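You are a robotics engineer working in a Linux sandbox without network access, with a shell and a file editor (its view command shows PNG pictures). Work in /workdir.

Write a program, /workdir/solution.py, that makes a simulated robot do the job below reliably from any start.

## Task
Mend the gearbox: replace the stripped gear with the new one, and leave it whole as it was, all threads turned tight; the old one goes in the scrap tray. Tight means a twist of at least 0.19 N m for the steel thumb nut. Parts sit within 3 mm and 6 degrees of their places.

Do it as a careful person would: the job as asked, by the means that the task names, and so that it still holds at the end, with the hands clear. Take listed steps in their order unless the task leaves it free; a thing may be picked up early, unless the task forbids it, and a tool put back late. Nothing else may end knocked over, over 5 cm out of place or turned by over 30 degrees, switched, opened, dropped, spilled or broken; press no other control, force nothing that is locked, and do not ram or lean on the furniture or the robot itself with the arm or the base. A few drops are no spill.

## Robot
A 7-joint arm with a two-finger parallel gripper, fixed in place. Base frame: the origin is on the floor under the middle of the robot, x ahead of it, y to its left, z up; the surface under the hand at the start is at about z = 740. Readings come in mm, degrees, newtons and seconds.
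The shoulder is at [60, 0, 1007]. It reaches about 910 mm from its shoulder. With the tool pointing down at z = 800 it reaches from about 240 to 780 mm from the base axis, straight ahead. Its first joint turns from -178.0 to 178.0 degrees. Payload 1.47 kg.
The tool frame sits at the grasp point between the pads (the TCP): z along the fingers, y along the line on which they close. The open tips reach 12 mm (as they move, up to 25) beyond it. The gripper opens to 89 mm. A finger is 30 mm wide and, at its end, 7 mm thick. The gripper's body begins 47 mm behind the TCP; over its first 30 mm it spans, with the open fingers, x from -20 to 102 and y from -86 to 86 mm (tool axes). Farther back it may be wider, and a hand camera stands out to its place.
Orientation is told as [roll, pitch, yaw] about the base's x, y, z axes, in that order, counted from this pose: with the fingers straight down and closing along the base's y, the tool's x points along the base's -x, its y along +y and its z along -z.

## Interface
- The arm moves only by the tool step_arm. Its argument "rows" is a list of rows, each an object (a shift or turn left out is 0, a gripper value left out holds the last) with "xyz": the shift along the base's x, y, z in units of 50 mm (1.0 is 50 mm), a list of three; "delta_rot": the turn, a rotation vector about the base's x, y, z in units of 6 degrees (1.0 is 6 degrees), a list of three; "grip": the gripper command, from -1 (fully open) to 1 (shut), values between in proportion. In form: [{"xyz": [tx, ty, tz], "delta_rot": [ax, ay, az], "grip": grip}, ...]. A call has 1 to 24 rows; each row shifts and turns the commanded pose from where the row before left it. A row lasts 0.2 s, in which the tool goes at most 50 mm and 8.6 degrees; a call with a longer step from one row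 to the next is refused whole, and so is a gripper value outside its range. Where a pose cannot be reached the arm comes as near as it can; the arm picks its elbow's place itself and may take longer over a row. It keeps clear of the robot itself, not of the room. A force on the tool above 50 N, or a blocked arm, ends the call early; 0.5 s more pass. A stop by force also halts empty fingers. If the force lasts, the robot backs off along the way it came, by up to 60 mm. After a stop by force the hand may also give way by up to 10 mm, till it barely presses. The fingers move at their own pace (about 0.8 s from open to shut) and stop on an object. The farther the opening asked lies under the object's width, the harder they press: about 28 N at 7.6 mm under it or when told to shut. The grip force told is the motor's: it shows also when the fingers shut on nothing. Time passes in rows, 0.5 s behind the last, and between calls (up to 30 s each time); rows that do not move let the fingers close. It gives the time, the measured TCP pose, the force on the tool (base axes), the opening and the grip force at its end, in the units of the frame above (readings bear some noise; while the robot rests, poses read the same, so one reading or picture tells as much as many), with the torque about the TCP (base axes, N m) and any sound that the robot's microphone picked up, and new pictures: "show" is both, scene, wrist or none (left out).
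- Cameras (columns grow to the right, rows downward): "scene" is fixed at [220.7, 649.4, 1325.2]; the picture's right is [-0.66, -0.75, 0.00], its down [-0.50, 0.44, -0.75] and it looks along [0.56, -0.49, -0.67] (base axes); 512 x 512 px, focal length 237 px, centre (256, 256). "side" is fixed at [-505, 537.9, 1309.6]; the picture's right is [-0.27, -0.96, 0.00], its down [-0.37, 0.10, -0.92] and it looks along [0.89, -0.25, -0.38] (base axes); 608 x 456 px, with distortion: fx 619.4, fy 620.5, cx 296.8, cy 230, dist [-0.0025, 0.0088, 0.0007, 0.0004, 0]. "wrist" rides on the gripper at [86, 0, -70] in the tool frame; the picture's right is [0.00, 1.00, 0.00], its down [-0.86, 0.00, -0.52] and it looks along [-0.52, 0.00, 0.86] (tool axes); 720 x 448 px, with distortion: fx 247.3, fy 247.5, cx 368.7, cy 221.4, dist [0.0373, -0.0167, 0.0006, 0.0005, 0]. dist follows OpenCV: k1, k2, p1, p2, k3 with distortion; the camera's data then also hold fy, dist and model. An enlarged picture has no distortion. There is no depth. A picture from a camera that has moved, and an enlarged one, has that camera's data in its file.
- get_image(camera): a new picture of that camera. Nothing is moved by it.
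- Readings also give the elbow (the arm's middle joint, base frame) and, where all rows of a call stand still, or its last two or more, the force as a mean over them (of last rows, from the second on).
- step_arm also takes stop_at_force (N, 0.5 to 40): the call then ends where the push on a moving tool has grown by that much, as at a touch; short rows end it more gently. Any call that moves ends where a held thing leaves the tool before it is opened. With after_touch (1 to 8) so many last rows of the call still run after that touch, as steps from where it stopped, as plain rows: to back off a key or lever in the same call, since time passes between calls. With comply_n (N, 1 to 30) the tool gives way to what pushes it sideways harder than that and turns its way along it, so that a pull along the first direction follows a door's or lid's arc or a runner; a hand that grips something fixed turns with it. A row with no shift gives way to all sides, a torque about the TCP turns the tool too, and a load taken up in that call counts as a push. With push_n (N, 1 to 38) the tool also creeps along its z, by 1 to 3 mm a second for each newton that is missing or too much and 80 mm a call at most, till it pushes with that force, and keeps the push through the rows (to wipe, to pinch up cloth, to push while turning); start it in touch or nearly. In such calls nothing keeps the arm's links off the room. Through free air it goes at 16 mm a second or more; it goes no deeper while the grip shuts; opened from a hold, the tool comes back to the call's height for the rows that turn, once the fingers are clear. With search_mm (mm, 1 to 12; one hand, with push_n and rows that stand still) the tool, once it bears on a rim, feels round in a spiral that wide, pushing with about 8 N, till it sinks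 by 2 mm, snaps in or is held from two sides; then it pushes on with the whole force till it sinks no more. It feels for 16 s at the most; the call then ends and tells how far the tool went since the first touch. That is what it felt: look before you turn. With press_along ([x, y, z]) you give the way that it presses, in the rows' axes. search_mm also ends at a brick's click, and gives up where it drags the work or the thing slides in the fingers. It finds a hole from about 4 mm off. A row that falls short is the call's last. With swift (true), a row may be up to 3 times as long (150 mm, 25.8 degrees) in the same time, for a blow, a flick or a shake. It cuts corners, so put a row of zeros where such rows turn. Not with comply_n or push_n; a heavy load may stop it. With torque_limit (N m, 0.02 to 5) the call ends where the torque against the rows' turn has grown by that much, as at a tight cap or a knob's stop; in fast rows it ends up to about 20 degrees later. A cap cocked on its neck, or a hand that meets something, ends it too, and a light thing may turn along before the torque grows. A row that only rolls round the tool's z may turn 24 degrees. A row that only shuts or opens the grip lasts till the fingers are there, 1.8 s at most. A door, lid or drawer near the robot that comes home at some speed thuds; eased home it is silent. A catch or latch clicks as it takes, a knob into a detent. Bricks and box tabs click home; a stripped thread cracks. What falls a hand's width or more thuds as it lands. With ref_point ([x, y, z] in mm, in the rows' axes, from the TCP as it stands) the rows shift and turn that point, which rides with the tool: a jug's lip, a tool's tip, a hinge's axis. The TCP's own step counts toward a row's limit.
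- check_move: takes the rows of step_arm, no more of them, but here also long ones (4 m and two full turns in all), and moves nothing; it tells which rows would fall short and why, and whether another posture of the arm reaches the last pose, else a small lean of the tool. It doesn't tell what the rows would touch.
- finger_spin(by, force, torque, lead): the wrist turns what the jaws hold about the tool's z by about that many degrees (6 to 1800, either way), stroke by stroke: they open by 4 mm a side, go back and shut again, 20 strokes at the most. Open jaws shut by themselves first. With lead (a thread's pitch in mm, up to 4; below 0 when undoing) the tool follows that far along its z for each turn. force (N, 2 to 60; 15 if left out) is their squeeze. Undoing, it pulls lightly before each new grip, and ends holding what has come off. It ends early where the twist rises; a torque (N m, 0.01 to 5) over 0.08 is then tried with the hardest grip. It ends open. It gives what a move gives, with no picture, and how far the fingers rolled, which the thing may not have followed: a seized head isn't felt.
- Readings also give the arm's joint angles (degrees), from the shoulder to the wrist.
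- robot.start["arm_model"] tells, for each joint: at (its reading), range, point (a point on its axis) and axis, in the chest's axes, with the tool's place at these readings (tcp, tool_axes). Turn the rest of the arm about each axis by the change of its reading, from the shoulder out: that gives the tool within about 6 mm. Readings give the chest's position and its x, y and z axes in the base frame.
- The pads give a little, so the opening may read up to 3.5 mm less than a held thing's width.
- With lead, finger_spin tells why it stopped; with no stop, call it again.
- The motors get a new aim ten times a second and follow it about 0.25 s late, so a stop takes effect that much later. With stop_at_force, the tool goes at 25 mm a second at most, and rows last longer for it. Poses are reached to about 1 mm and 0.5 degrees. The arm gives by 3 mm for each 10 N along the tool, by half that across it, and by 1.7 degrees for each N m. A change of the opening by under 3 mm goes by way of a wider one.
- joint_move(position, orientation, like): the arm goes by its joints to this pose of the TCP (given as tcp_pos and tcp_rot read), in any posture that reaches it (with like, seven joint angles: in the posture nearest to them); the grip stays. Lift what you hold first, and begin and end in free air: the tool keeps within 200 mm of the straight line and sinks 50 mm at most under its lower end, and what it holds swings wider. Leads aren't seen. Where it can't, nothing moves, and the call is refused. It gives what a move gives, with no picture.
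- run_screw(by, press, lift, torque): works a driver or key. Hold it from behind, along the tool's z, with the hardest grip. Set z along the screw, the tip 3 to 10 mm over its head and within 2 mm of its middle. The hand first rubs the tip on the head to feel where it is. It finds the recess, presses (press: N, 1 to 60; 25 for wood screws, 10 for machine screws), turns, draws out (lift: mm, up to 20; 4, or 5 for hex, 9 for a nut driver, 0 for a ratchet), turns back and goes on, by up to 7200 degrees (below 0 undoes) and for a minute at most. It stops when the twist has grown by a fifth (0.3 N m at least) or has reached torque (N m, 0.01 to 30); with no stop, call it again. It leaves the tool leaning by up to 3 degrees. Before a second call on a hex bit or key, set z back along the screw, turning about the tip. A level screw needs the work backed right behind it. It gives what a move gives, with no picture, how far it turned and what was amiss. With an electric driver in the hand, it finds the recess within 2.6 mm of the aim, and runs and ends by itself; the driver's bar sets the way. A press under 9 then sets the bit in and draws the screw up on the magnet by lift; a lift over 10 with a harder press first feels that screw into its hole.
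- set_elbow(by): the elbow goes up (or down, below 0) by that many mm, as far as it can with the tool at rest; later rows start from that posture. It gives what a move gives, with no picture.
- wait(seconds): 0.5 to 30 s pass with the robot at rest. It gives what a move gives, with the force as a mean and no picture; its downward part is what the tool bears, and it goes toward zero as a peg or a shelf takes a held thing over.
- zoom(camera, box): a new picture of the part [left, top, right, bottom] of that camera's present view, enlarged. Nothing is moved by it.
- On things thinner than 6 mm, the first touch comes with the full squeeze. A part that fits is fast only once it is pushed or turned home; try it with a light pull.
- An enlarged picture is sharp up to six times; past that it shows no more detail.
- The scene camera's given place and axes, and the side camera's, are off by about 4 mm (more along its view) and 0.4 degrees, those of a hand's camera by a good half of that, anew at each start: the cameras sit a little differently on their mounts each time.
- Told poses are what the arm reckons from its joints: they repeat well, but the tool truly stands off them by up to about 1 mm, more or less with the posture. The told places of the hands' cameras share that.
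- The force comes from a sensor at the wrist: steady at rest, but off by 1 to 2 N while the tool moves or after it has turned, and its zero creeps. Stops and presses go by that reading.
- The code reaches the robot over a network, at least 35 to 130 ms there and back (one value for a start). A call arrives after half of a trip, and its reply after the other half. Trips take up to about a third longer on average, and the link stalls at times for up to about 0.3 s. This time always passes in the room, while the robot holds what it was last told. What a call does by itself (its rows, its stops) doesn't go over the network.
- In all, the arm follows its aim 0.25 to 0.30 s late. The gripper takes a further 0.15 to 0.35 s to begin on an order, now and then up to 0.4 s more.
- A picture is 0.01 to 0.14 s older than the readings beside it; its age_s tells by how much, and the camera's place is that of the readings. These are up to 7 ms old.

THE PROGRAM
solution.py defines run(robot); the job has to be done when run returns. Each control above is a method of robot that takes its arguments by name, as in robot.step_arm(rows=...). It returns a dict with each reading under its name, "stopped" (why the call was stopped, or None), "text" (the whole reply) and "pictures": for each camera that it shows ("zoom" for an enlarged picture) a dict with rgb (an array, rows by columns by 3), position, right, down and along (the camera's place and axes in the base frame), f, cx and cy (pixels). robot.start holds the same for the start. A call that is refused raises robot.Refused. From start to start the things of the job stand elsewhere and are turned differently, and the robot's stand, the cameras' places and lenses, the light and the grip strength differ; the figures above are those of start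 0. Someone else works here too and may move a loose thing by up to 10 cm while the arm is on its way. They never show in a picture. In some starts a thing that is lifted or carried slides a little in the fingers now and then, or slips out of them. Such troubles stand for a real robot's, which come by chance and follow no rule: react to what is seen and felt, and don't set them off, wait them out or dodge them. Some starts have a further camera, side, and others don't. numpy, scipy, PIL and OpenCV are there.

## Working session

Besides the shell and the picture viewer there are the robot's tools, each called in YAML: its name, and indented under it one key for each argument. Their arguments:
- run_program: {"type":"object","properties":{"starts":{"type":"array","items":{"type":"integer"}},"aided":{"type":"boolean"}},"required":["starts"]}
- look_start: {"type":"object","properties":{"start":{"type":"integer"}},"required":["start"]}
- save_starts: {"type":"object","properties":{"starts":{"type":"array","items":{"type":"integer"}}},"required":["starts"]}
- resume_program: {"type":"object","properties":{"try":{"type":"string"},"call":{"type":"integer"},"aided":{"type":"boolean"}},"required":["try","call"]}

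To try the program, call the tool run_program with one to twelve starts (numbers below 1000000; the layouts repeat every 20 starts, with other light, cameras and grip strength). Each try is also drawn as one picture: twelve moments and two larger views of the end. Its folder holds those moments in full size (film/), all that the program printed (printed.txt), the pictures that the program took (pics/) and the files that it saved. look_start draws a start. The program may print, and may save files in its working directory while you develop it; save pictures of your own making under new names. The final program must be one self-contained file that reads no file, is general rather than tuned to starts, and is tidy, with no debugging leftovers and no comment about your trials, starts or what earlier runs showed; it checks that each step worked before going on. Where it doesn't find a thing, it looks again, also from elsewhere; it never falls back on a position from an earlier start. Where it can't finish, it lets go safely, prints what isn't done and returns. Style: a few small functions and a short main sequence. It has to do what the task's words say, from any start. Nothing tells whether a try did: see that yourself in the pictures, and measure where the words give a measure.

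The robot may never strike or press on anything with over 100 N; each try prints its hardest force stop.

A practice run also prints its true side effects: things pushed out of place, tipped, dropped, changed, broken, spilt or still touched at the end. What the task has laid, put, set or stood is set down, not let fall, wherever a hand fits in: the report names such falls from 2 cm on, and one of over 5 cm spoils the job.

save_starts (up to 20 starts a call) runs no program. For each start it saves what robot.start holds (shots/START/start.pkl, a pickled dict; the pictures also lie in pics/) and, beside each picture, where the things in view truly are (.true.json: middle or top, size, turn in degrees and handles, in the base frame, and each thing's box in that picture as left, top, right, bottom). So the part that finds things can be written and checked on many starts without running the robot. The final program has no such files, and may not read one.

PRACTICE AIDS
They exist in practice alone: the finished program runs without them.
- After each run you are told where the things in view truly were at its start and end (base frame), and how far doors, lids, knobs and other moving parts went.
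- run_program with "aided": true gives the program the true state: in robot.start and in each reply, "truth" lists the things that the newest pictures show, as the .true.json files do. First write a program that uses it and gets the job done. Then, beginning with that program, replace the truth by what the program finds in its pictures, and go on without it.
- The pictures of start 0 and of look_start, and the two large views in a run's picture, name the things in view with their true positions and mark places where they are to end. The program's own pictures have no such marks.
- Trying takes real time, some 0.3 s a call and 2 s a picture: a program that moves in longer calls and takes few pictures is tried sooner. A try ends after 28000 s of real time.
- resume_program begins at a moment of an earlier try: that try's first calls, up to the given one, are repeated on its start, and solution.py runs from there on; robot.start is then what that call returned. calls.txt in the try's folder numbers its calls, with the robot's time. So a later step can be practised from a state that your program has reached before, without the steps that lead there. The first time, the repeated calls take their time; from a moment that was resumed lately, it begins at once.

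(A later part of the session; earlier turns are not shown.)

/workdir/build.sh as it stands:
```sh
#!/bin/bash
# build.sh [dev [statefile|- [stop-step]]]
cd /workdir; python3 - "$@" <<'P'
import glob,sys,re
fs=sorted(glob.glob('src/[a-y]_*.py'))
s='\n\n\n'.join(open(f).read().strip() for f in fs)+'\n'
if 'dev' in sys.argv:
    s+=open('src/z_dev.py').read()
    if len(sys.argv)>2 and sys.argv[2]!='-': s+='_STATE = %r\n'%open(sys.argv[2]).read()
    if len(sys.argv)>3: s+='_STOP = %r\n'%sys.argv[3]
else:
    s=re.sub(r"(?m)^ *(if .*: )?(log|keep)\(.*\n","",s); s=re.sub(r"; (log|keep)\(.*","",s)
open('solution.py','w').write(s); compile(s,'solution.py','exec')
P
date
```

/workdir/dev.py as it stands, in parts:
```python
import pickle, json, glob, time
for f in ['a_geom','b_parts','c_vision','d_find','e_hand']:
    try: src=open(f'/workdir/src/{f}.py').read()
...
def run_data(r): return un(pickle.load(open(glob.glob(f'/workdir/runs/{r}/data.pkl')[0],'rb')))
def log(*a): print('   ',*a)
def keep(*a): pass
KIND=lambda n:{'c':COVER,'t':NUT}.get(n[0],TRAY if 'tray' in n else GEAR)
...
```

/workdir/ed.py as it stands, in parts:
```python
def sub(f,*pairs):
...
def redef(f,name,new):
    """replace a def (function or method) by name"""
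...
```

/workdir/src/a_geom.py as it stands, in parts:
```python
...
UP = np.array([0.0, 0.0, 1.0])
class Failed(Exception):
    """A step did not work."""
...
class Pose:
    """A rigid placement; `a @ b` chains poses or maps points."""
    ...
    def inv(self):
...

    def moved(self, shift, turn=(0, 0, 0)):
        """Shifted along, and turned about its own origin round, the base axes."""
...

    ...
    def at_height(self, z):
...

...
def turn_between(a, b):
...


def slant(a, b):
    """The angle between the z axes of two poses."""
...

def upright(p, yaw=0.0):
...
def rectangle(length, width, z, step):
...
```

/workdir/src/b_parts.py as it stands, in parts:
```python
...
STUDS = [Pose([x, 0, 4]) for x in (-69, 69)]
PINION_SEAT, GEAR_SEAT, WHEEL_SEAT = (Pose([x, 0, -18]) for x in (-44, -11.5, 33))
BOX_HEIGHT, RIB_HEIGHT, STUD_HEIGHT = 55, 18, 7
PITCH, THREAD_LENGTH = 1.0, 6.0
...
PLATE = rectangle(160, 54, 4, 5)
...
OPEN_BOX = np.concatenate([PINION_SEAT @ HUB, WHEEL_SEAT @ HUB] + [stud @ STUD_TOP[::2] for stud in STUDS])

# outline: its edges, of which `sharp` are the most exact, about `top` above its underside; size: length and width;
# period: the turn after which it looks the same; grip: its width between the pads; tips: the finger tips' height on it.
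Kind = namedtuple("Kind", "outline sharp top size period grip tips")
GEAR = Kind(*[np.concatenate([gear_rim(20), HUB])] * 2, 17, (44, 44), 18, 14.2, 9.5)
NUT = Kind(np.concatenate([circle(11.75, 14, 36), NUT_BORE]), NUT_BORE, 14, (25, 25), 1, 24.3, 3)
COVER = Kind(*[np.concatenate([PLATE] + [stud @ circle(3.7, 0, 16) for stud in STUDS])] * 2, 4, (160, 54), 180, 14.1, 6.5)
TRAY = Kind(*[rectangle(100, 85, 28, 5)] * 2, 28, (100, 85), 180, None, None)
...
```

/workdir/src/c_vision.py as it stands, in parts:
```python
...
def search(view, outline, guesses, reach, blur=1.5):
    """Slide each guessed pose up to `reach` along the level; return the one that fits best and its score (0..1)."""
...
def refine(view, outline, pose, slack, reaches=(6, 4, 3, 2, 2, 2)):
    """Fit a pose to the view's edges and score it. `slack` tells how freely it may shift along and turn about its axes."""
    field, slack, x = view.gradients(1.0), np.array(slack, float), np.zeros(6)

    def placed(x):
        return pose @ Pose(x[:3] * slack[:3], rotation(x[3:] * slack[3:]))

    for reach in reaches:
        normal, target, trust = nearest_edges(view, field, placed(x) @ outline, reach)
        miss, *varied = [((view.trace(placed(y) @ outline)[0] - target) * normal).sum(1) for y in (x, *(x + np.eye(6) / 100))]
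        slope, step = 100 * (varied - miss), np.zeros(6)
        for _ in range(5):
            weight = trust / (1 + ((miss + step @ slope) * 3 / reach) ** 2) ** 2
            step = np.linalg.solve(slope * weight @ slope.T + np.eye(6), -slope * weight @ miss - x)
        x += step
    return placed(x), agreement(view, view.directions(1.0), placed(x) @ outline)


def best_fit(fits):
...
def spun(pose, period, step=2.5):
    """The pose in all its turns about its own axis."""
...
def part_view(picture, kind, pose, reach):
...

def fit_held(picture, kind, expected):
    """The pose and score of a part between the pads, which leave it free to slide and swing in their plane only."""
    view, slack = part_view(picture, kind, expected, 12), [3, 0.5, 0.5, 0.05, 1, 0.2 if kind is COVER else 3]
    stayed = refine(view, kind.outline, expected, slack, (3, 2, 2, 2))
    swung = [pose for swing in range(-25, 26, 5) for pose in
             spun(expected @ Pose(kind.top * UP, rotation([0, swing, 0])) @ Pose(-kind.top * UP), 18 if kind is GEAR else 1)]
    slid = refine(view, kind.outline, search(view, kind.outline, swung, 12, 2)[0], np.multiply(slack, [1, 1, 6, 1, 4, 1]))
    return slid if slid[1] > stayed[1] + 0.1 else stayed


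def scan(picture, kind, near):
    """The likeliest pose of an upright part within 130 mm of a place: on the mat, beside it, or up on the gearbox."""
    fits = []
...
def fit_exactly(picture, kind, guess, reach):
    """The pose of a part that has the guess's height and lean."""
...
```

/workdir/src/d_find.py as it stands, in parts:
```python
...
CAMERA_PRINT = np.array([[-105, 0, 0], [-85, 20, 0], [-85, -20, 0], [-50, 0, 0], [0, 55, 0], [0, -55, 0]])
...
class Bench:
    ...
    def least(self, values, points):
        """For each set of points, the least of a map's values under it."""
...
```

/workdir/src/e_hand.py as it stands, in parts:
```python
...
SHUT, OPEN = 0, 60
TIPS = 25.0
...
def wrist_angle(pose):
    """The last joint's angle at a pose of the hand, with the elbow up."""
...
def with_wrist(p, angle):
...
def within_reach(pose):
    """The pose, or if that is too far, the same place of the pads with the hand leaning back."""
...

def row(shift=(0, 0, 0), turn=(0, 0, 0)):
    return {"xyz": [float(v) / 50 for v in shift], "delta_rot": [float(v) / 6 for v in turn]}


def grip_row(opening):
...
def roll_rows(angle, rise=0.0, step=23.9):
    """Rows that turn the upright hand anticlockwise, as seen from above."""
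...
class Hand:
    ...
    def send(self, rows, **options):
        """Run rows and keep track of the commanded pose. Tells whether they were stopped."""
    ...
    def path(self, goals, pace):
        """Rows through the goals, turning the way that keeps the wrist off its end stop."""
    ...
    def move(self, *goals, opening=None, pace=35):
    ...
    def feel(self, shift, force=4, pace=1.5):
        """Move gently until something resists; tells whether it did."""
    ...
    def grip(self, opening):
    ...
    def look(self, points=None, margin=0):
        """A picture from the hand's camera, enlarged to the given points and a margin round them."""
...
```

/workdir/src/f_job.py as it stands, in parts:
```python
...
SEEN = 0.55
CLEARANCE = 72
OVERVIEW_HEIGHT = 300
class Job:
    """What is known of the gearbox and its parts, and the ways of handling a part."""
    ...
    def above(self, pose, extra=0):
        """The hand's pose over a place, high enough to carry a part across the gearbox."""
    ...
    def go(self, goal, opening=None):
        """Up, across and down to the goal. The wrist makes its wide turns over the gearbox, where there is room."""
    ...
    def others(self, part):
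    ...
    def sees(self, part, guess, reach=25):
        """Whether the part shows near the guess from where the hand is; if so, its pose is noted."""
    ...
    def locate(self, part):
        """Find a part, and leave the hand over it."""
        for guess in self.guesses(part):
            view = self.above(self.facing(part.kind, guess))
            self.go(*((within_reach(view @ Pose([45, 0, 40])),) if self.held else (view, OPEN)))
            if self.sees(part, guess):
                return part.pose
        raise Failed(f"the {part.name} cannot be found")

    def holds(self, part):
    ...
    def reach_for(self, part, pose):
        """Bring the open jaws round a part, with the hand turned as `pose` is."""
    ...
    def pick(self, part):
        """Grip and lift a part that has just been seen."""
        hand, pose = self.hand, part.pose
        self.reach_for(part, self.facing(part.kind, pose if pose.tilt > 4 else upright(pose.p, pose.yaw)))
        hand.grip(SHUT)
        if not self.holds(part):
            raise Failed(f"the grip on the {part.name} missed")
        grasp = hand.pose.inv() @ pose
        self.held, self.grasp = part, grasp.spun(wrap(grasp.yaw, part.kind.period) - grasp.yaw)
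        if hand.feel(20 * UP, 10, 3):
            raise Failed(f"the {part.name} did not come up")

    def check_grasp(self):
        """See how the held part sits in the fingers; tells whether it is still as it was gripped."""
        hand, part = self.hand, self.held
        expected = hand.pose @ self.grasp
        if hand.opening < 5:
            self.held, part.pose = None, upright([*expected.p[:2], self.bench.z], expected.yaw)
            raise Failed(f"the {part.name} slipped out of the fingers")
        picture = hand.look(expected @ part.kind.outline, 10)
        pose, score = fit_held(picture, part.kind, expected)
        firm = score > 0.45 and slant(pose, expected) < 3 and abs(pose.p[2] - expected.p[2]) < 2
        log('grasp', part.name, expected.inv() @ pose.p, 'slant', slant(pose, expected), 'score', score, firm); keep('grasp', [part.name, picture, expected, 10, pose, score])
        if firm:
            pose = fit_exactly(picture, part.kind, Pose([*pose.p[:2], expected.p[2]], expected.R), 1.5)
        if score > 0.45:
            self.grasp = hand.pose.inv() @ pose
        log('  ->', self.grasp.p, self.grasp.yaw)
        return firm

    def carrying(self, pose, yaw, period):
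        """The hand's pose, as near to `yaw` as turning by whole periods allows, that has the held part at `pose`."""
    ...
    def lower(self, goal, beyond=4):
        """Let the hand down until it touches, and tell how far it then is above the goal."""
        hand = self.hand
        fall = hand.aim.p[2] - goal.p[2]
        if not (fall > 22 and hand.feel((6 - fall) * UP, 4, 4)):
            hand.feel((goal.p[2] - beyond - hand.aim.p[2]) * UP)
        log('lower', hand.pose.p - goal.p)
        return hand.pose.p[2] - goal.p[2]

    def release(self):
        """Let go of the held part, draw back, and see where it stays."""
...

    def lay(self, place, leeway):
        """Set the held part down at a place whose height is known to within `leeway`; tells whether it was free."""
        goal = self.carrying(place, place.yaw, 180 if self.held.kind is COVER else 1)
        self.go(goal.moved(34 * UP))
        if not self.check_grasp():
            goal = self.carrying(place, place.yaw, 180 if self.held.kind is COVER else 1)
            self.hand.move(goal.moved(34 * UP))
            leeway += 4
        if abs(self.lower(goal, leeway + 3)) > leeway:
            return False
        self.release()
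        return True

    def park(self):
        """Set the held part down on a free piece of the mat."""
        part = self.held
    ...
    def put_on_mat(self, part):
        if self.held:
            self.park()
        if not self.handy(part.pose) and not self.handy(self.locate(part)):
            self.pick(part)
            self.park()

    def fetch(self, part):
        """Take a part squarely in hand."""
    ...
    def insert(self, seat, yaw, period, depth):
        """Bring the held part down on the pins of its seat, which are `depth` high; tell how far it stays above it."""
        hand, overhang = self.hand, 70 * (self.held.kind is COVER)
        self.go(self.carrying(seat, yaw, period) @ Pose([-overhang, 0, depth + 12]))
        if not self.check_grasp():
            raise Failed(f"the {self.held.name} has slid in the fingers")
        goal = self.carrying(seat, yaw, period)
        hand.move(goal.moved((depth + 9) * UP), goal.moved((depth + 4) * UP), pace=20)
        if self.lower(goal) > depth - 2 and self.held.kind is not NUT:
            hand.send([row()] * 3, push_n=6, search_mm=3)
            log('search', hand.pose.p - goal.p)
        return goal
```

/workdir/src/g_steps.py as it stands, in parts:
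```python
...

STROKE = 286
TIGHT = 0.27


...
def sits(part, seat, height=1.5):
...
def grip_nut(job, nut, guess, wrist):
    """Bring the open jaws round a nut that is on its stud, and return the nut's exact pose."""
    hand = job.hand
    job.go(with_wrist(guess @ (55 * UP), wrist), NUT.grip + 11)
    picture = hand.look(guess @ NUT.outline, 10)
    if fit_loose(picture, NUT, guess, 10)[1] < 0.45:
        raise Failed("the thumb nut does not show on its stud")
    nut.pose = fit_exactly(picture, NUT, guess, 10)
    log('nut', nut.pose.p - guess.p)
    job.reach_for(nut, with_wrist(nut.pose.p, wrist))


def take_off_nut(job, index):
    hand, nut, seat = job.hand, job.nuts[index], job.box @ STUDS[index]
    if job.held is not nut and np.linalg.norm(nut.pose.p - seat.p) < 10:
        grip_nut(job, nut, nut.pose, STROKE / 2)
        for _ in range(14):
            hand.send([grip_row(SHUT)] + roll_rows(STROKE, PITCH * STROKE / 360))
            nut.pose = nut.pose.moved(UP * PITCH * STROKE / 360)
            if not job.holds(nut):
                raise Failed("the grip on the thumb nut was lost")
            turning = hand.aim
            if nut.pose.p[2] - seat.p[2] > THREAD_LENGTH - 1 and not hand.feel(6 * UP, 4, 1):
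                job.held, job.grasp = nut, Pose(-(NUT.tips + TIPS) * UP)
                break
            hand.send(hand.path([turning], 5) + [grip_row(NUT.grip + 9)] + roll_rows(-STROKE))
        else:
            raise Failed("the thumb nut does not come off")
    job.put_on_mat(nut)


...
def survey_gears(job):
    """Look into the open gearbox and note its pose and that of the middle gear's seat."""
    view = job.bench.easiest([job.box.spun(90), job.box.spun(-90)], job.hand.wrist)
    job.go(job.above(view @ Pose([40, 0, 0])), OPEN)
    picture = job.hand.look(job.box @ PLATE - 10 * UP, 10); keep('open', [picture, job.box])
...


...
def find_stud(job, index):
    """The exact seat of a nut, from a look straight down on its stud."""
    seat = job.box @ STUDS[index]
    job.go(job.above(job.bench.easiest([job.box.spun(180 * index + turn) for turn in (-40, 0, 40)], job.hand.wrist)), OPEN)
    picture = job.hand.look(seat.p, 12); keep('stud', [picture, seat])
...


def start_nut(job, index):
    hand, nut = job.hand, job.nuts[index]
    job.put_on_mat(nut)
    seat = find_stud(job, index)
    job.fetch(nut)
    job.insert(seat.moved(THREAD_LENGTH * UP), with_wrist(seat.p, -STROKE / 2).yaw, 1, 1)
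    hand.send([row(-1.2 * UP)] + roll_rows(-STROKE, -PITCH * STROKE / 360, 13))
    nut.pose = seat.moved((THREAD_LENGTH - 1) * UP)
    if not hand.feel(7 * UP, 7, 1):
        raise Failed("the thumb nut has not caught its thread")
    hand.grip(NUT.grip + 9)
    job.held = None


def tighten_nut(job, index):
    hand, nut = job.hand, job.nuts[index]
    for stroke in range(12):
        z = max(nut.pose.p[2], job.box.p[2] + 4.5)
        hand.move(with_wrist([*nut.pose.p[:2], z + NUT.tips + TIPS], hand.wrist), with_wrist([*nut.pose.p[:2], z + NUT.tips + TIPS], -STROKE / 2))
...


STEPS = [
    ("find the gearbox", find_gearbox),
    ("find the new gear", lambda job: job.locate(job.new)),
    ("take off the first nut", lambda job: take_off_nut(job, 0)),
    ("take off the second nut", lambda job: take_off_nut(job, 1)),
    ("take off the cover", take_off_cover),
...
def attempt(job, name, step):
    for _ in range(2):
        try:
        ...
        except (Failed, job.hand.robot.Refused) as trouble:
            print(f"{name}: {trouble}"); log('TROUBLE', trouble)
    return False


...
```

```bash
cd /workdir && python3 - <<'E'
from ed import *
redef('c_vision','fit_held','''
def fit_held(picture, kind, expected):
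    """The pose and score of a part between the pads, which leave it free to slide and swing in their plane only."""
    view, top = part_view(picture, kind, expected, 12), Pose(kind.top * UP)
    fits = []
    for sag in range(0, 12, 2):
        swung = [pose for swing in range(-18, 19, 3) for pose in
                 spun(expected @ top.moved(-sag * UP, [0, swing, 0]) @ top.inv(), GEAR.period if kind is GEAR else 1, 3)]
        fits.append(search(view, kind.outline, swung, 6, 2))
    rough = sorted(fits, key=lambda fit: -fit[1])[:3]
    return best_fit(refine(view, kind.outline, pose, [3, 1, 3, 0, 3, 0 if kind is NUT else 2], (4, 3, 2, 2)) for pose, _ in rough)
''')
sub('b_parts','''# outline: its''','''BOX_EDGES = np.concatenate([OPEN_BOX, PLATE + GEAR_SEAT.p[2] * UP])
RIB = rectangle(56, 14, RIB_HEIGHT, 5)

# outline: its''','18, 14.2, 9.5)','18, 14.2, 9)','1, 24.3, 3)','1, 24.3, 2.5)','14.1, 6.5)','14.1, 6)')
redef('d_find','easiest','''
    def ease(self, pose, wrist):
        """How well a pose suits the hand: clear of tall things, in reach, and near to its present wrist angle."""
        angle, sideways = wrist_angle(pose), turn_between(Pose(), pose.inv() @ within_reach(pose))[0]
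        return (min(self.least(self.open_air, pose @ CAMERA_PRINT), 30) - 0.03 * abs(angle - wrist)
                - 3 * max(abs(angle) - 150, 0) - abs(sideways) - 60 * pose.R[2, 0])
''')
redef('f_job','facing','''
    def easiest(self, poses):
        return max(poses, key=lambda pose: self.bench.ease(pose, self.hand.wrist))

    def facing(self, part, pose):
        """The part's pose, turned the way in which the hand grips it best."""
        if part.kind is COVER:
            return pose if abs(wrist_angle(pose)) < 160 else pose.spun(180)
        edges = [self.box @ BOX_EDGES, self.cover.pose @ RIB] + [other.pose @ other.kind.outline for other in self.others(part)]
        points, ways = np.concatenate(edges)[:, 0], spun(pose, 360, 15)
        clashes = [in_the_way((way @ Pose(part.kind.tips * UP)).inv() @ points, part.kind.grip + 11) for way in ways]
        return self.easiest([way for way, count in zip(ways, clashes) if count == min(clashes)])
''')
sub('e_hand','''def row(shift''','''def in_the_way(points, opening):
    """How many of the points, given from between the finger tips, lie in the path of the fingers as they come down."""
    x, y, z = points.T
    return np.sum((z > -2) & (abs(x) < 19) & (abs(y) < opening / 2 + 11 + 0.7 * np.maximum(z - 12, 0)))


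def row(shift''')
sub('f_job','view = self.above(self.facing(part.kind, guess))\n            self.go(*((within_reach(view @ Pose([45, 0, 40])),) if self.held else (view, OPEN)))',
'''if self.held:
                self.go(self.above(self.easiest(spun(guess, 360, 15)) @ Pose([45, 0, 0]), 45))
            else:
                self.go(self.above(self.facing(part, guess)), OPEN)''',
'''        self.reach_for(part, self.facing(part.kind, pose if pose.tilt > 4 else upright(pose.p, pose.yaw)))''','''        self.reach_for(part, self.facing(part, pose if pose.tilt > 3 else upright(pose.p, pose.yaw)))''',
'CLEARANCE = 72','CLEARANCE = 66')
redef('f_job','check_grasp','''
    def notice_loss(self):
        """If the fingers have shut, what they held lies somewhere below."""
        if self.held and self.hand.opening < 5:
            print(f"The {self.held.name} has slipped out of the fingers.")
            pose = self.hand.pose @ self.grasp
            self.held.pose, self.held = upright([*pose.p[:2], self.bench.z], pose.yaw), None

    def check_grasp(self):
        """See how the held part sits in the fingers now; tells whether that could be made out."""
        self.notice_loss()
        if not self.held:
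            raise Failed("the hand is empty")
        hand, kind, expected = self.hand, self.held.kind, self.hand.pose @ self.grasp
        picture = hand.look(expected @ kind.outline, 12)
        pose, score = fit_held(picture, kind, expected)
        log('grasp', self.held.name, expected.inv() @ pose.p, 'slant', slant(pose, expected), 'score', score); keep('grasp', [self.held.name, picture, expected, 10, pose, score])
        if score < SEEN:
            return False
        if slant(pose, expected) < 1.5 and abs(pose.p[2] - expected.p[2]) < 1.2:
            pose = fit_exactly(picture, kind, Pose([*pose.p[:2], expected.p[2]], expected.R), 1.5)
        self.grasp = hand.pose.inv() @ pose
        log('  ->', self.grasp.p, self.grasp.yaw)
        return True
''')
redef('f_job','lay','''
    def lay(self, place, leeway):
        """Set the held part down at a place whose height is known to within `leeway`; tells whether it was free."""
        period = 360 if self.held.kind is COVER else 1
        self.go(self.carrying(place, place.yaw, period).moved(36 * UP))
        if not self.check_grasp():
            leeway += 20
        goal = self.carrying(place, place.yaw, period)
        if slant(goal, self.hand.aim) > 1:
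            self.hand.move(goal.moved(36 * UP))
        if abs(self.lower(goal, leeway + 3)) > leeway:
            return False
        self.release()
        return True
''')
sub('f_job','''        if not self.check_grasp():
            raise Failed(f"the {self.held.name} has slid in the fingers")
''','''        if not self.check_grasp() or self.grasp.tilt > (3 if self.held.kind is NUT else 10):
            raise Failed(f"the {self.held.name} sits askew in the fingers")
''','''        log('lower', hand.pose.p - goal.p)
''','''        log('lower', hand.pose.p - goal.p)
        if hand.opening < 5:
            raise Failed("the hand is empty")
''','Pose([-overhang, 0, depth + 12])','Pose([-overhang, 0, depth + 18])')
sub('g_steps','job.bench.easiest([job.box.spun(90), job.box.spun(-90)], job.hand.wrist)','job.easiest([job.box.spun(90), job.box.spun(-90)])',
'job.bench.easiest([job.box.spun(180 * index + turn) for turn in (-40, 0, 40)], job.hand.wrist)','job.easiest([job.box.spun(180 * index + turn) for turn in (-40, 0, 40)])',
'for _ in range(2):','for _ in range(5):',"log('TROUBLE', trouble)\n","log('TROUBLE', trouble)\n            job.notice_loss()\n",
'"""Bring the open jaws round a nut that is on its stud, and return the nut\'s exact pose."""','"""Bring the open jaws round a nut that is on its stud."""',
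'STROKE = 286\nTIGHT = 0.27','STROKE = 286\nLEAD = PITCH * STROKE / 360\nSNUG, TIGHT, TIGHT_ENOUGH = 0.09, 0.28, 0.22')
redef('g_steps','take_off_nut','''
def unscrew(job, nut, seat):
    """Undo a nut stroke by stroke, until a light pull lifts it off."""
    hand = job.hand
    grip_nut(job, nut, nut.pose, STROKE / 2)
    for _ in range(14):
        rise = np.clip(seat.p[2] + THREAD_LENGTH - nut.pose.p[2], 0, LEAD)
        hand.send([grip_row(SHUT)] + roll_rows(STROKE, rise))
        nut.pose = nut.pose.moved(rise * UP)
        if not job.holds(nut):
            raise Failed("the grip on the thumb nut was lost")
        turning = Pose(nut.pose @ ((NUT.tips + TIPS) * UP), hand.aim.R)
        if nut.pose.p[2] - seat.p[2] > THREAD_LENGTH - 1 and not hand.feel(12 * UP, 4, 1):
            job.held, job.grasp = nut, Pose(-(NUT.tips + TIPS) * UP)
            return
        hand.send(hand.path([turning], 5) + [grip_row(NUT.grip + 9)] + roll_rows(-STROKE))
    raise Failed("the thumb nut does not come off")


def take_off_nut(job, index):
    nut, seat = job.nuts[index], job.box @ STUDS[index]
    if not job.held and sits(nut, seat, THREAD_LENGTH + 2):
        unscrew(job, nut, seat)
    job.put_on_mat(nut)
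''')
redef('g_steps','start_nut','''
def start_nut(job, index):
    """Set a nut on its stud and turn it under a light push; a pull shows whether the thread has caught."""
    hand, nut = job.hand, job.nuts[index]
    job.put_on_mat(nut)
    start = find_stud(job, index).moved(THREAD_LENGTH * UP)
    job.fetch(nut)
    goal = job.insert(start, with_wrist(start.p, -STROKE / 2).yaw, 1, STUD_HEIGHT - THREAD_LENGTH)
    if abs(hand.pose.p[2] - goal.p[2]) > 2.5:
        raise Failed("the thumb nut has missed its stud")
    pushed = start.moved((hand.pose.p[2] - goal.p[2] - 1.2) * UP)
    turns = [pushed.spun(-STROKE * t).moved(-LEAD * t * UP) @ start.inv() @ goal for t in np.linspace(0, 1, 10)]
    hand.send(hand.path(turns, 5))
    if not hand.feel(14 * UP, 7, 1):
        raise Failed("the thumb nut has not caught its thread")
    hand.grip(NUT.grip + 11)
    job.held, nut.pose = None, start.moved(-LEAD * UP)
''')
redef('g_steps','tighten_nut','''
def turn_on(hand, nut, opening, angle, step, twist):
    """Take a new grip on a nut and turn it clockwise; tells whether the twist rose to `twist` (N m) on the way."""
    back = with_wrist(nut.pose @ ((NUT.tips + TIPS) * UP), min(hand.wrist, STROKE / 2 - angle))
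    hand.send([grip_row(NUT.grip + 9)] + hand.path([upright(back.p, hand.aim.yaw), back], 5))
    sink = LEAD * (angle == STROKE)
    stopped = hand.send([grip_row(opening)] + roll_rows(-angle, -sink, step), torque_limit=twist)
    if abs(hand.opening - NUT.grip) > 4:
        raise Failed("the grip on the thumb nut was lost")
    return stopped and "torque" in hand.now["stopped"]


def tighten_nut(job, index):
    """Run a nut down with a light grip, then turn it tight slowly with the full one."""
    hand, nut, seat = job.hand, job.nuts[index], job.box @ STUDS[index]
    grip_nut(job, nut, nut.pose, np.clip(hand.wrist, -STROKE / 2, STROKE / 2))
    for stroke in range(14):
        snug = turn_on(hand, nut, NUT.grip - 4, STROKE, 23.9, SNUG)
        nut.pose = nut.pose.at_height(max(seat.p[2], nut.pose.p[2] - LEAD))
        if (snug or nut.pose.p[2] == seat.p[2]) and turn_on(hand, nut, SHUT, 69, 3, TIGHT if stroke < 9 else TIGHT_ENOUGH):
            break
    else:
        raise Failed("the thumb nut does not get tight")
    hand.grip(NUT.grip + 11)
    job.go(job.above(hand.aim), OPEN)
    if not (job.sees(nut, nut.pose) and abs(nut.pose.p[2] - seat.p[2]) < 2.5):
        raise Failed("the thumb nut is not down on the cover")
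''')
redef('g_steps','run','''
def stand_clear(job):
    """Lay down whatever is still held, and lift the open hand away."""
    if job.held:
        attempt(job, "lay down the part in hand", lambda job: job.held and job.park())
    if job.held:
        job.hand.feel(-150 * UP, 4, 3)
    job.hand.grip(job.hand.opening + 10)
    job.hand.feel(20 * UP, 8, 4)
    job.hand.send(job.hand.path([within_reach(job.hand.aim.moved(100 * UP))], 35))


def run(robot):
    job, todo = Job(robot), list(STEPS)
    while todo and attempt(job, *todo[0]):
        todo.pop(0)
    stand_clear(job)
    print("Not done: " + "; ".join(name for name, _ in todo) if todo else "The gearbox is mended.")
''')
E
cat > t10.py <<'E'
exec(open('dev.py').read())
for s in (3,0,4,9,1,2):
  D=run_data(f'009_start{s}')
  for n,p,g,r,pose,sc in D['grasp']:
    t0=time.time(); q,sc=fit_held(p,KIND(n),g); print(s,n[:5],g.inv()@q.p,round(slant(g,q),1),round(sc,2),round(time.time()-t0,1),end=' | ')
  print()
E
python3 t10.py; ./build.sh dev
```

```text
3 thumb [ 1.2  0.  -1.4] 0.4 0.87 0.3 | 3 thumb [ 0.99 -0.23 -0.93] 0.6 0.8 0.3 | 3 cover [ 0.04 -0.52 -0.44] 0.1 0.9 0.6 | 3 strip [ 0.51 -0.32  0.31] 0.1 0.7 1.1 | 3 new g [ 0.44 -0.21  0.48] 0.2 0.7 1.1 | 3 cover [ 0.49 -0.1  -4.44] 0.0 0.84 0.6 | 3 cover [-0.52 -0.6  -4.45] 4.0 0.9 0.6 | 3 cover [-0.02 -0.55 -4.68] 0.1 0.83 0.6 | 
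0 thumb [ 5.23  0.63 -4.03] 3.1 0.8 0.2 | 0 thumb [ 2.46  0.27 -4.62] 2.1 0.77 0.2 | 0 thumb [ 1.42  0.61 -0.97] 0.9 0.83 0.2 | 0 cover [ 0.55 -0.62 -0.3 ] 0.1 0.87 0.6 | 0 strip [0.25 0.47 0.37] 0.0 0.77 1.2 | 0 new g [ 0.98  0.54 -0.19] 0.3 0.69 1.1 | 0 cover [ 0.27 -0.36 -0.25] 0.3 0.85 0.6 | 
4 thumb [ 2.96  0.17 -2.45] 2.0 0.85 0.2 | 4 thumb [ 4.78  0.12 -4.38] 2.9 0.83 0.2 | 4 cover [-0.49 -0.32 -0.77] 0.2 0.89 0.5 | 4 strip [ 0.64  0.09 -0.07] 0.0 0.72 1.1 | 4 new g [-0.7   0.62 -0.42] 0.0 0.7 1.1 | 4 new g [ 0.52 -0.03 -0.41] 0.1 0.71 1.0 | 4 cover [ 0.19 -0.12 -0.32] 0.2 0.88 0.5 | 4 thumb [-0.07  0.96 -0.66] 0.3 0.84 0.2 | 4 thumb [ 1.62 -0.25 -0.92] 0.9 0.77 0.2 | 
9 thumb [ 1.78  0.28 -2.7 ] 1.7 0.85 0.2 | 9 thumb [ 2.45  0.23 -2.25] 1.7 0.86 0.2 | 9 cover [-0.37 -0.17 -0.2 ] 0.1 0.9 0.6 | 9 strip [-0.02 -0.41  0.22] 0.1 0.72 1.1 | 9 new g [-0.08  0.4  -0.07] 0.1 0.74 1.1 | 9 cover [1.36 0.46 0.29] 0.2 0.83 0.6 | 9 thumb [ 3.75 -0.15 -2.96] 2.9 0.75 0.2 | 9 thumb [ 0.58  0.04 -0.26] 0.4 0.82 0.2 | 
1 thumb [ 1.02 -0.42 -2.24] 0.7 0.88 0.2 | 1 thumb [ 4.75 -0.75 -4.29] 2.6 0.68 0.2 | 1 cover [-0.8  -0.53  0.13] 0.0 0.92 0.5 | 1 strip [-0.3  -0.53  0.06] 0.1 0.73 1.1 | 1 new g [ 0.13 -0.62  0.08] 0.1 0.64 1.1 | 1 cover [ 1.9  -0.41 -0.27] 0.3 0.86 0.6 | 1 thumb [ 0.96 -0.15 -1.  ] 0.7 0.85 0.2 | 1 thumb [ 2.09  0.38 -0.86] 0.4 0.81 0.2 | 
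2 thumb [ 0.3   0.11 -0.85] 0.0 0.79 0.2 | 2 thumb [ 3.77  0.39 -3.74] 3.0 0.89 0.2 | 2 cover [-0.83  0.24 -0.32] 0.0 0.88 0.5 | 2 strip [ 0.19 -0.22  0.1 ] 0.0 0.74 1.1 | 2 new g [1.22 0.02 0.36] 0.3 0.72 1.1 | 2 new g [0.82 0.84 0.05] 0.0 0.64 1.0 | 2 cover [ 0.52  0.   -0.17] 0.0 0.87 0.5 | 2 thumb [ 0.66  0.86 -0.5 ] 0.0 0.8 0.2 | 2 thumb [ 4.22  0.22 -2.34] 1.7 0.86 0.2 | 
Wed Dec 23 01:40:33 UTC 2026
```

```bash
cd /workdir && ls && wc -l src/*.py && cat build.sh && cat src/a_geom.py src/b_parts.py
```

```text
base.py
build.sh
dev.py
ed.py
mont.py
my
pics
runs
shots
solution.py
src
start0
t1.py
t10.py
t2.py
t3.py
t4.py
t4b.py
t5.py
t6.py
t7.py
t8.py
t9.py
tools_truth.py
vis.py
  112 src/a_geom.py
   39 src/b_parts.py
  207 src/c_vision.py
  135 src/d_find.py
  177 src/e_hand.py
  230 src/f_job.py
  258 src/g_steps.py
   56 src/z_dev.py
 1214 total
#!/bin/bash
# build.sh [dev [statefile|- [stop-step]]]
cd /workdir; python3 - "$@" <<'P'
import glob,sys,re
fs=sorted(glob.glob('src/[a-y]_*.py'))
s='\n\n\n'.join(open(f).read().strip() for f in fs)+'\n'
if 'dev' in sys.argv:
    s+=open('src/z_dev.py').read()
    if len(sys.argv)>2 and sys.argv[2]!='-': s+='_STATE = %r\n'%open(sys.argv[2]).read()
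    if len(sys.argv)>3: s+='_STOP = %r\n'%sys.argv[3]
else:
    s=re.sub(r"(?m)^ *(if .*: )?(log|keep)\(.*\n","",s); s=re.sub(r"; (log|keep)\(.*","",s)
open('solution.py','w').write(s); compile(s,'solution.py','exec')
P
date
"""Replace the stripped gear of the gearbox.

The thumb nuts and the cover are taken off and parked on the mat, the old gear is laid in the scrap tray, the new one
is meshed in, and cover and nuts go back on. Parts are located by fitting their outlines to the hand camera's pictures.
Lengths are in mm, angles in degrees. A part's frame lies in the middle of its underside, with z up.
"""
from collections import namedtuple

import cv2
import numpy as np
from scipy.optimize import least_squares
from scipy.spatial.transform import Rotation

UP = np.array([0.0, 0.0, 1.0])


class Failed(Exception):
    """A step did not work."""


# ---------------------------------------------------------------- geometry

class Pose:
    """A rigid placement; `a @ b` chains poses or maps points."""

    def __init__(self, p=(0, 0, 0), R=np.eye(3)):
        self.p, self.R = np.array(p, float), np.array(R, float)

    def __matmul__(self, other):
        if isinstance(other, Pose):
            return Pose(self @ other.p, self.R @ other.R)
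        return np.asarray(other, float) @ self.R.T + self.p

    def inv(self):
        return Pose(-self.p @ self.R, self.R.T)

    def moved(self, shift, turn=(0, 0, 0)):
        """Shifted along, and turned about its own origin round, the base axes."""
        return Pose(self.p + shift, rotation(turn) @ self.R)

    def spun(self, angle):
        """Turned about its own z."""
        return Pose(self.p, self.R @ rotation(UP * angle))

    def at_height(self, z):
        return Pose([*self.p[:2], z], self.R)

    @property
    def yaw(self):
        return bearing(self.R[:, 0])

    @property
    def tilt(self):
        return np.degrees(np.arccos(np.clip(self.R[2, 2], -1, 1)))


def rotation(vector):
    return Rotation.from_rotvec(np.array(vector, float), degrees=True).as_matrix()


def turn_between(a, b):
    return Rotation.from_matrix(b.R @ a.R.T).as_rotvec(degrees=True)


def slant(a, b):
    """The angle between the z axes of two poses."""
    return (a.inv() @ b).tilt


def upright(p, yaw=0.0):
    return Pose(p, rotation(UP * yaw))


def wrap(angle, period=360):
    return (angle + period / 2) % period - period / 2


def bearing(v):
    return np.degrees(np.arctan2(v[1], v[0]))


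def polar(radius, angle, z=0.0):
    a = np.radians(angle)
    return np.stack(np.broadcast_arrays(radius * np.cos(a), radius * np.sin(a), z), -1).astype(float)


def apart(a, b):
    """Level distance between two points."""
    return np.hypot(a[0] - b[0], a[1] - b[1])


# An outline is an array of short straight edges, each given by its two ends.

def polygon(corners, step):
    edges = []
    for a, b in zip(corners, np.roll(corners, -1, 0)):
        line = np.linspace(a, b, max(1, round(np.linalg.norm(b - a) / step)) + 1)
        edges += zip(line, line[1:])
    return np.array(edges)


def circle(radius, z, count=24):
    return polygon(polar(radius, np.arange(count) * 360 / count, z), np.inf)


def rectangle(length, width, z, step):
    return polygon(np.array([[1, 1, 1], [-1, 1, 1], [-1, -1, 1], [1, -1, 1]]) * [length / 2, width / 2, z], step)


def toothed(count, profile, z, step):
    """A wheel's rim from the (radius, angle) corners of one tooth."""
    return polygon(np.array([polar(r, a + i * 360 / count, z) for i in range(count) for r, a in profile]), step)
# ---------------------------------------------------------------- the parts

def gear_rim(count):
    flank = [(count + rise, np.degrees(half / (count + rise))) for rise, half in ((-2.3, 1.57), (-0.44, 1.6), (1.86, 0.65))]
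    return toothed(count, [(r, -a) for r, a in flank] + flank[::-1], 8, 2.5)


# The gearbox's frame is that of its cover when fitted.
STUDS = [Pose([x, 0, 4]) for x in (-69, 69)]
PINION_SEAT, GEAR_SEAT, WHEEL_SEAT = (Pose([x, 0, -18]) for x in (-44, -11.5, 33))
BOX_HEIGHT, RIB_HEIGHT, STUD_HEIGHT = 55, 18, 7
PITCH, THREAD_LENGTH = 1.0, 6.0
MAT_SIZE, MAT_THICKNESS = (560, 245), 11

GEAR_BORE = circle(2.7, 17, 20)
HUB = np.concatenate([circle(7.1, 17), GEAR_BORE])
NUT_BORE = circle(3.3, 14)
STUD_TOP = circle(2.05, STUD_HEIGHT)
PLATE = rectangle(160, 54, 4, 5)
CLOSED_BOX = np.concatenate([PLATE] + [stud @ circle(12, 14) for stud in STUDS])
OPEN_BOX = np.concatenate([PINION_SEAT @ HUB, WHEEL_SEAT @ HUB] + [stud @ STUD_TOP[::2] for stud in STUDS])

BOX_EDGES = np.concatenate([OPEN_BOX, PLATE + GEAR_SEAT.p[2] * UP])
RIB = rectangle(56, 14, RIB_HEIGHT, 5)

# outline: its edges, of which `sharp` are the most exact, about `top` above its underside; size: length and width;
# period: the turn after which it looks the same; grip: its width between the pads; tips: the finger tips' height on it.
Kind = namedtuple("Kind", "outline sharp top size period grip tips")
GEAR = Kind(*[np.concatenate([gear_rim(20), HUB])] * 2, 17, (44, 44), 18, 14.2, 9)
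NUT = Kind(np.concatenate([circle(11.75, 14, 36), NUT_BORE]), NUT_BORE, 14, (25, 25), 1, 24.3, 2.5)
COVER = Kind(*[np.concatenate([PLATE] + [stud @ circle(3.7, 0, 16) for stud in STUDS])] * 2, 4, (160, 54), 180, 14.1, 6)
TRAY = Kind(*[rectangle(100, 85, 28, 5)] * 2, 28, (100, 85), 180, None, None)


class Part:
    """A loose thing and the pose in which it was last seen."""

    def __init__(self, name, kind, pose=None):
        self.name, self.kind, self.pose = name, kind, pose
```

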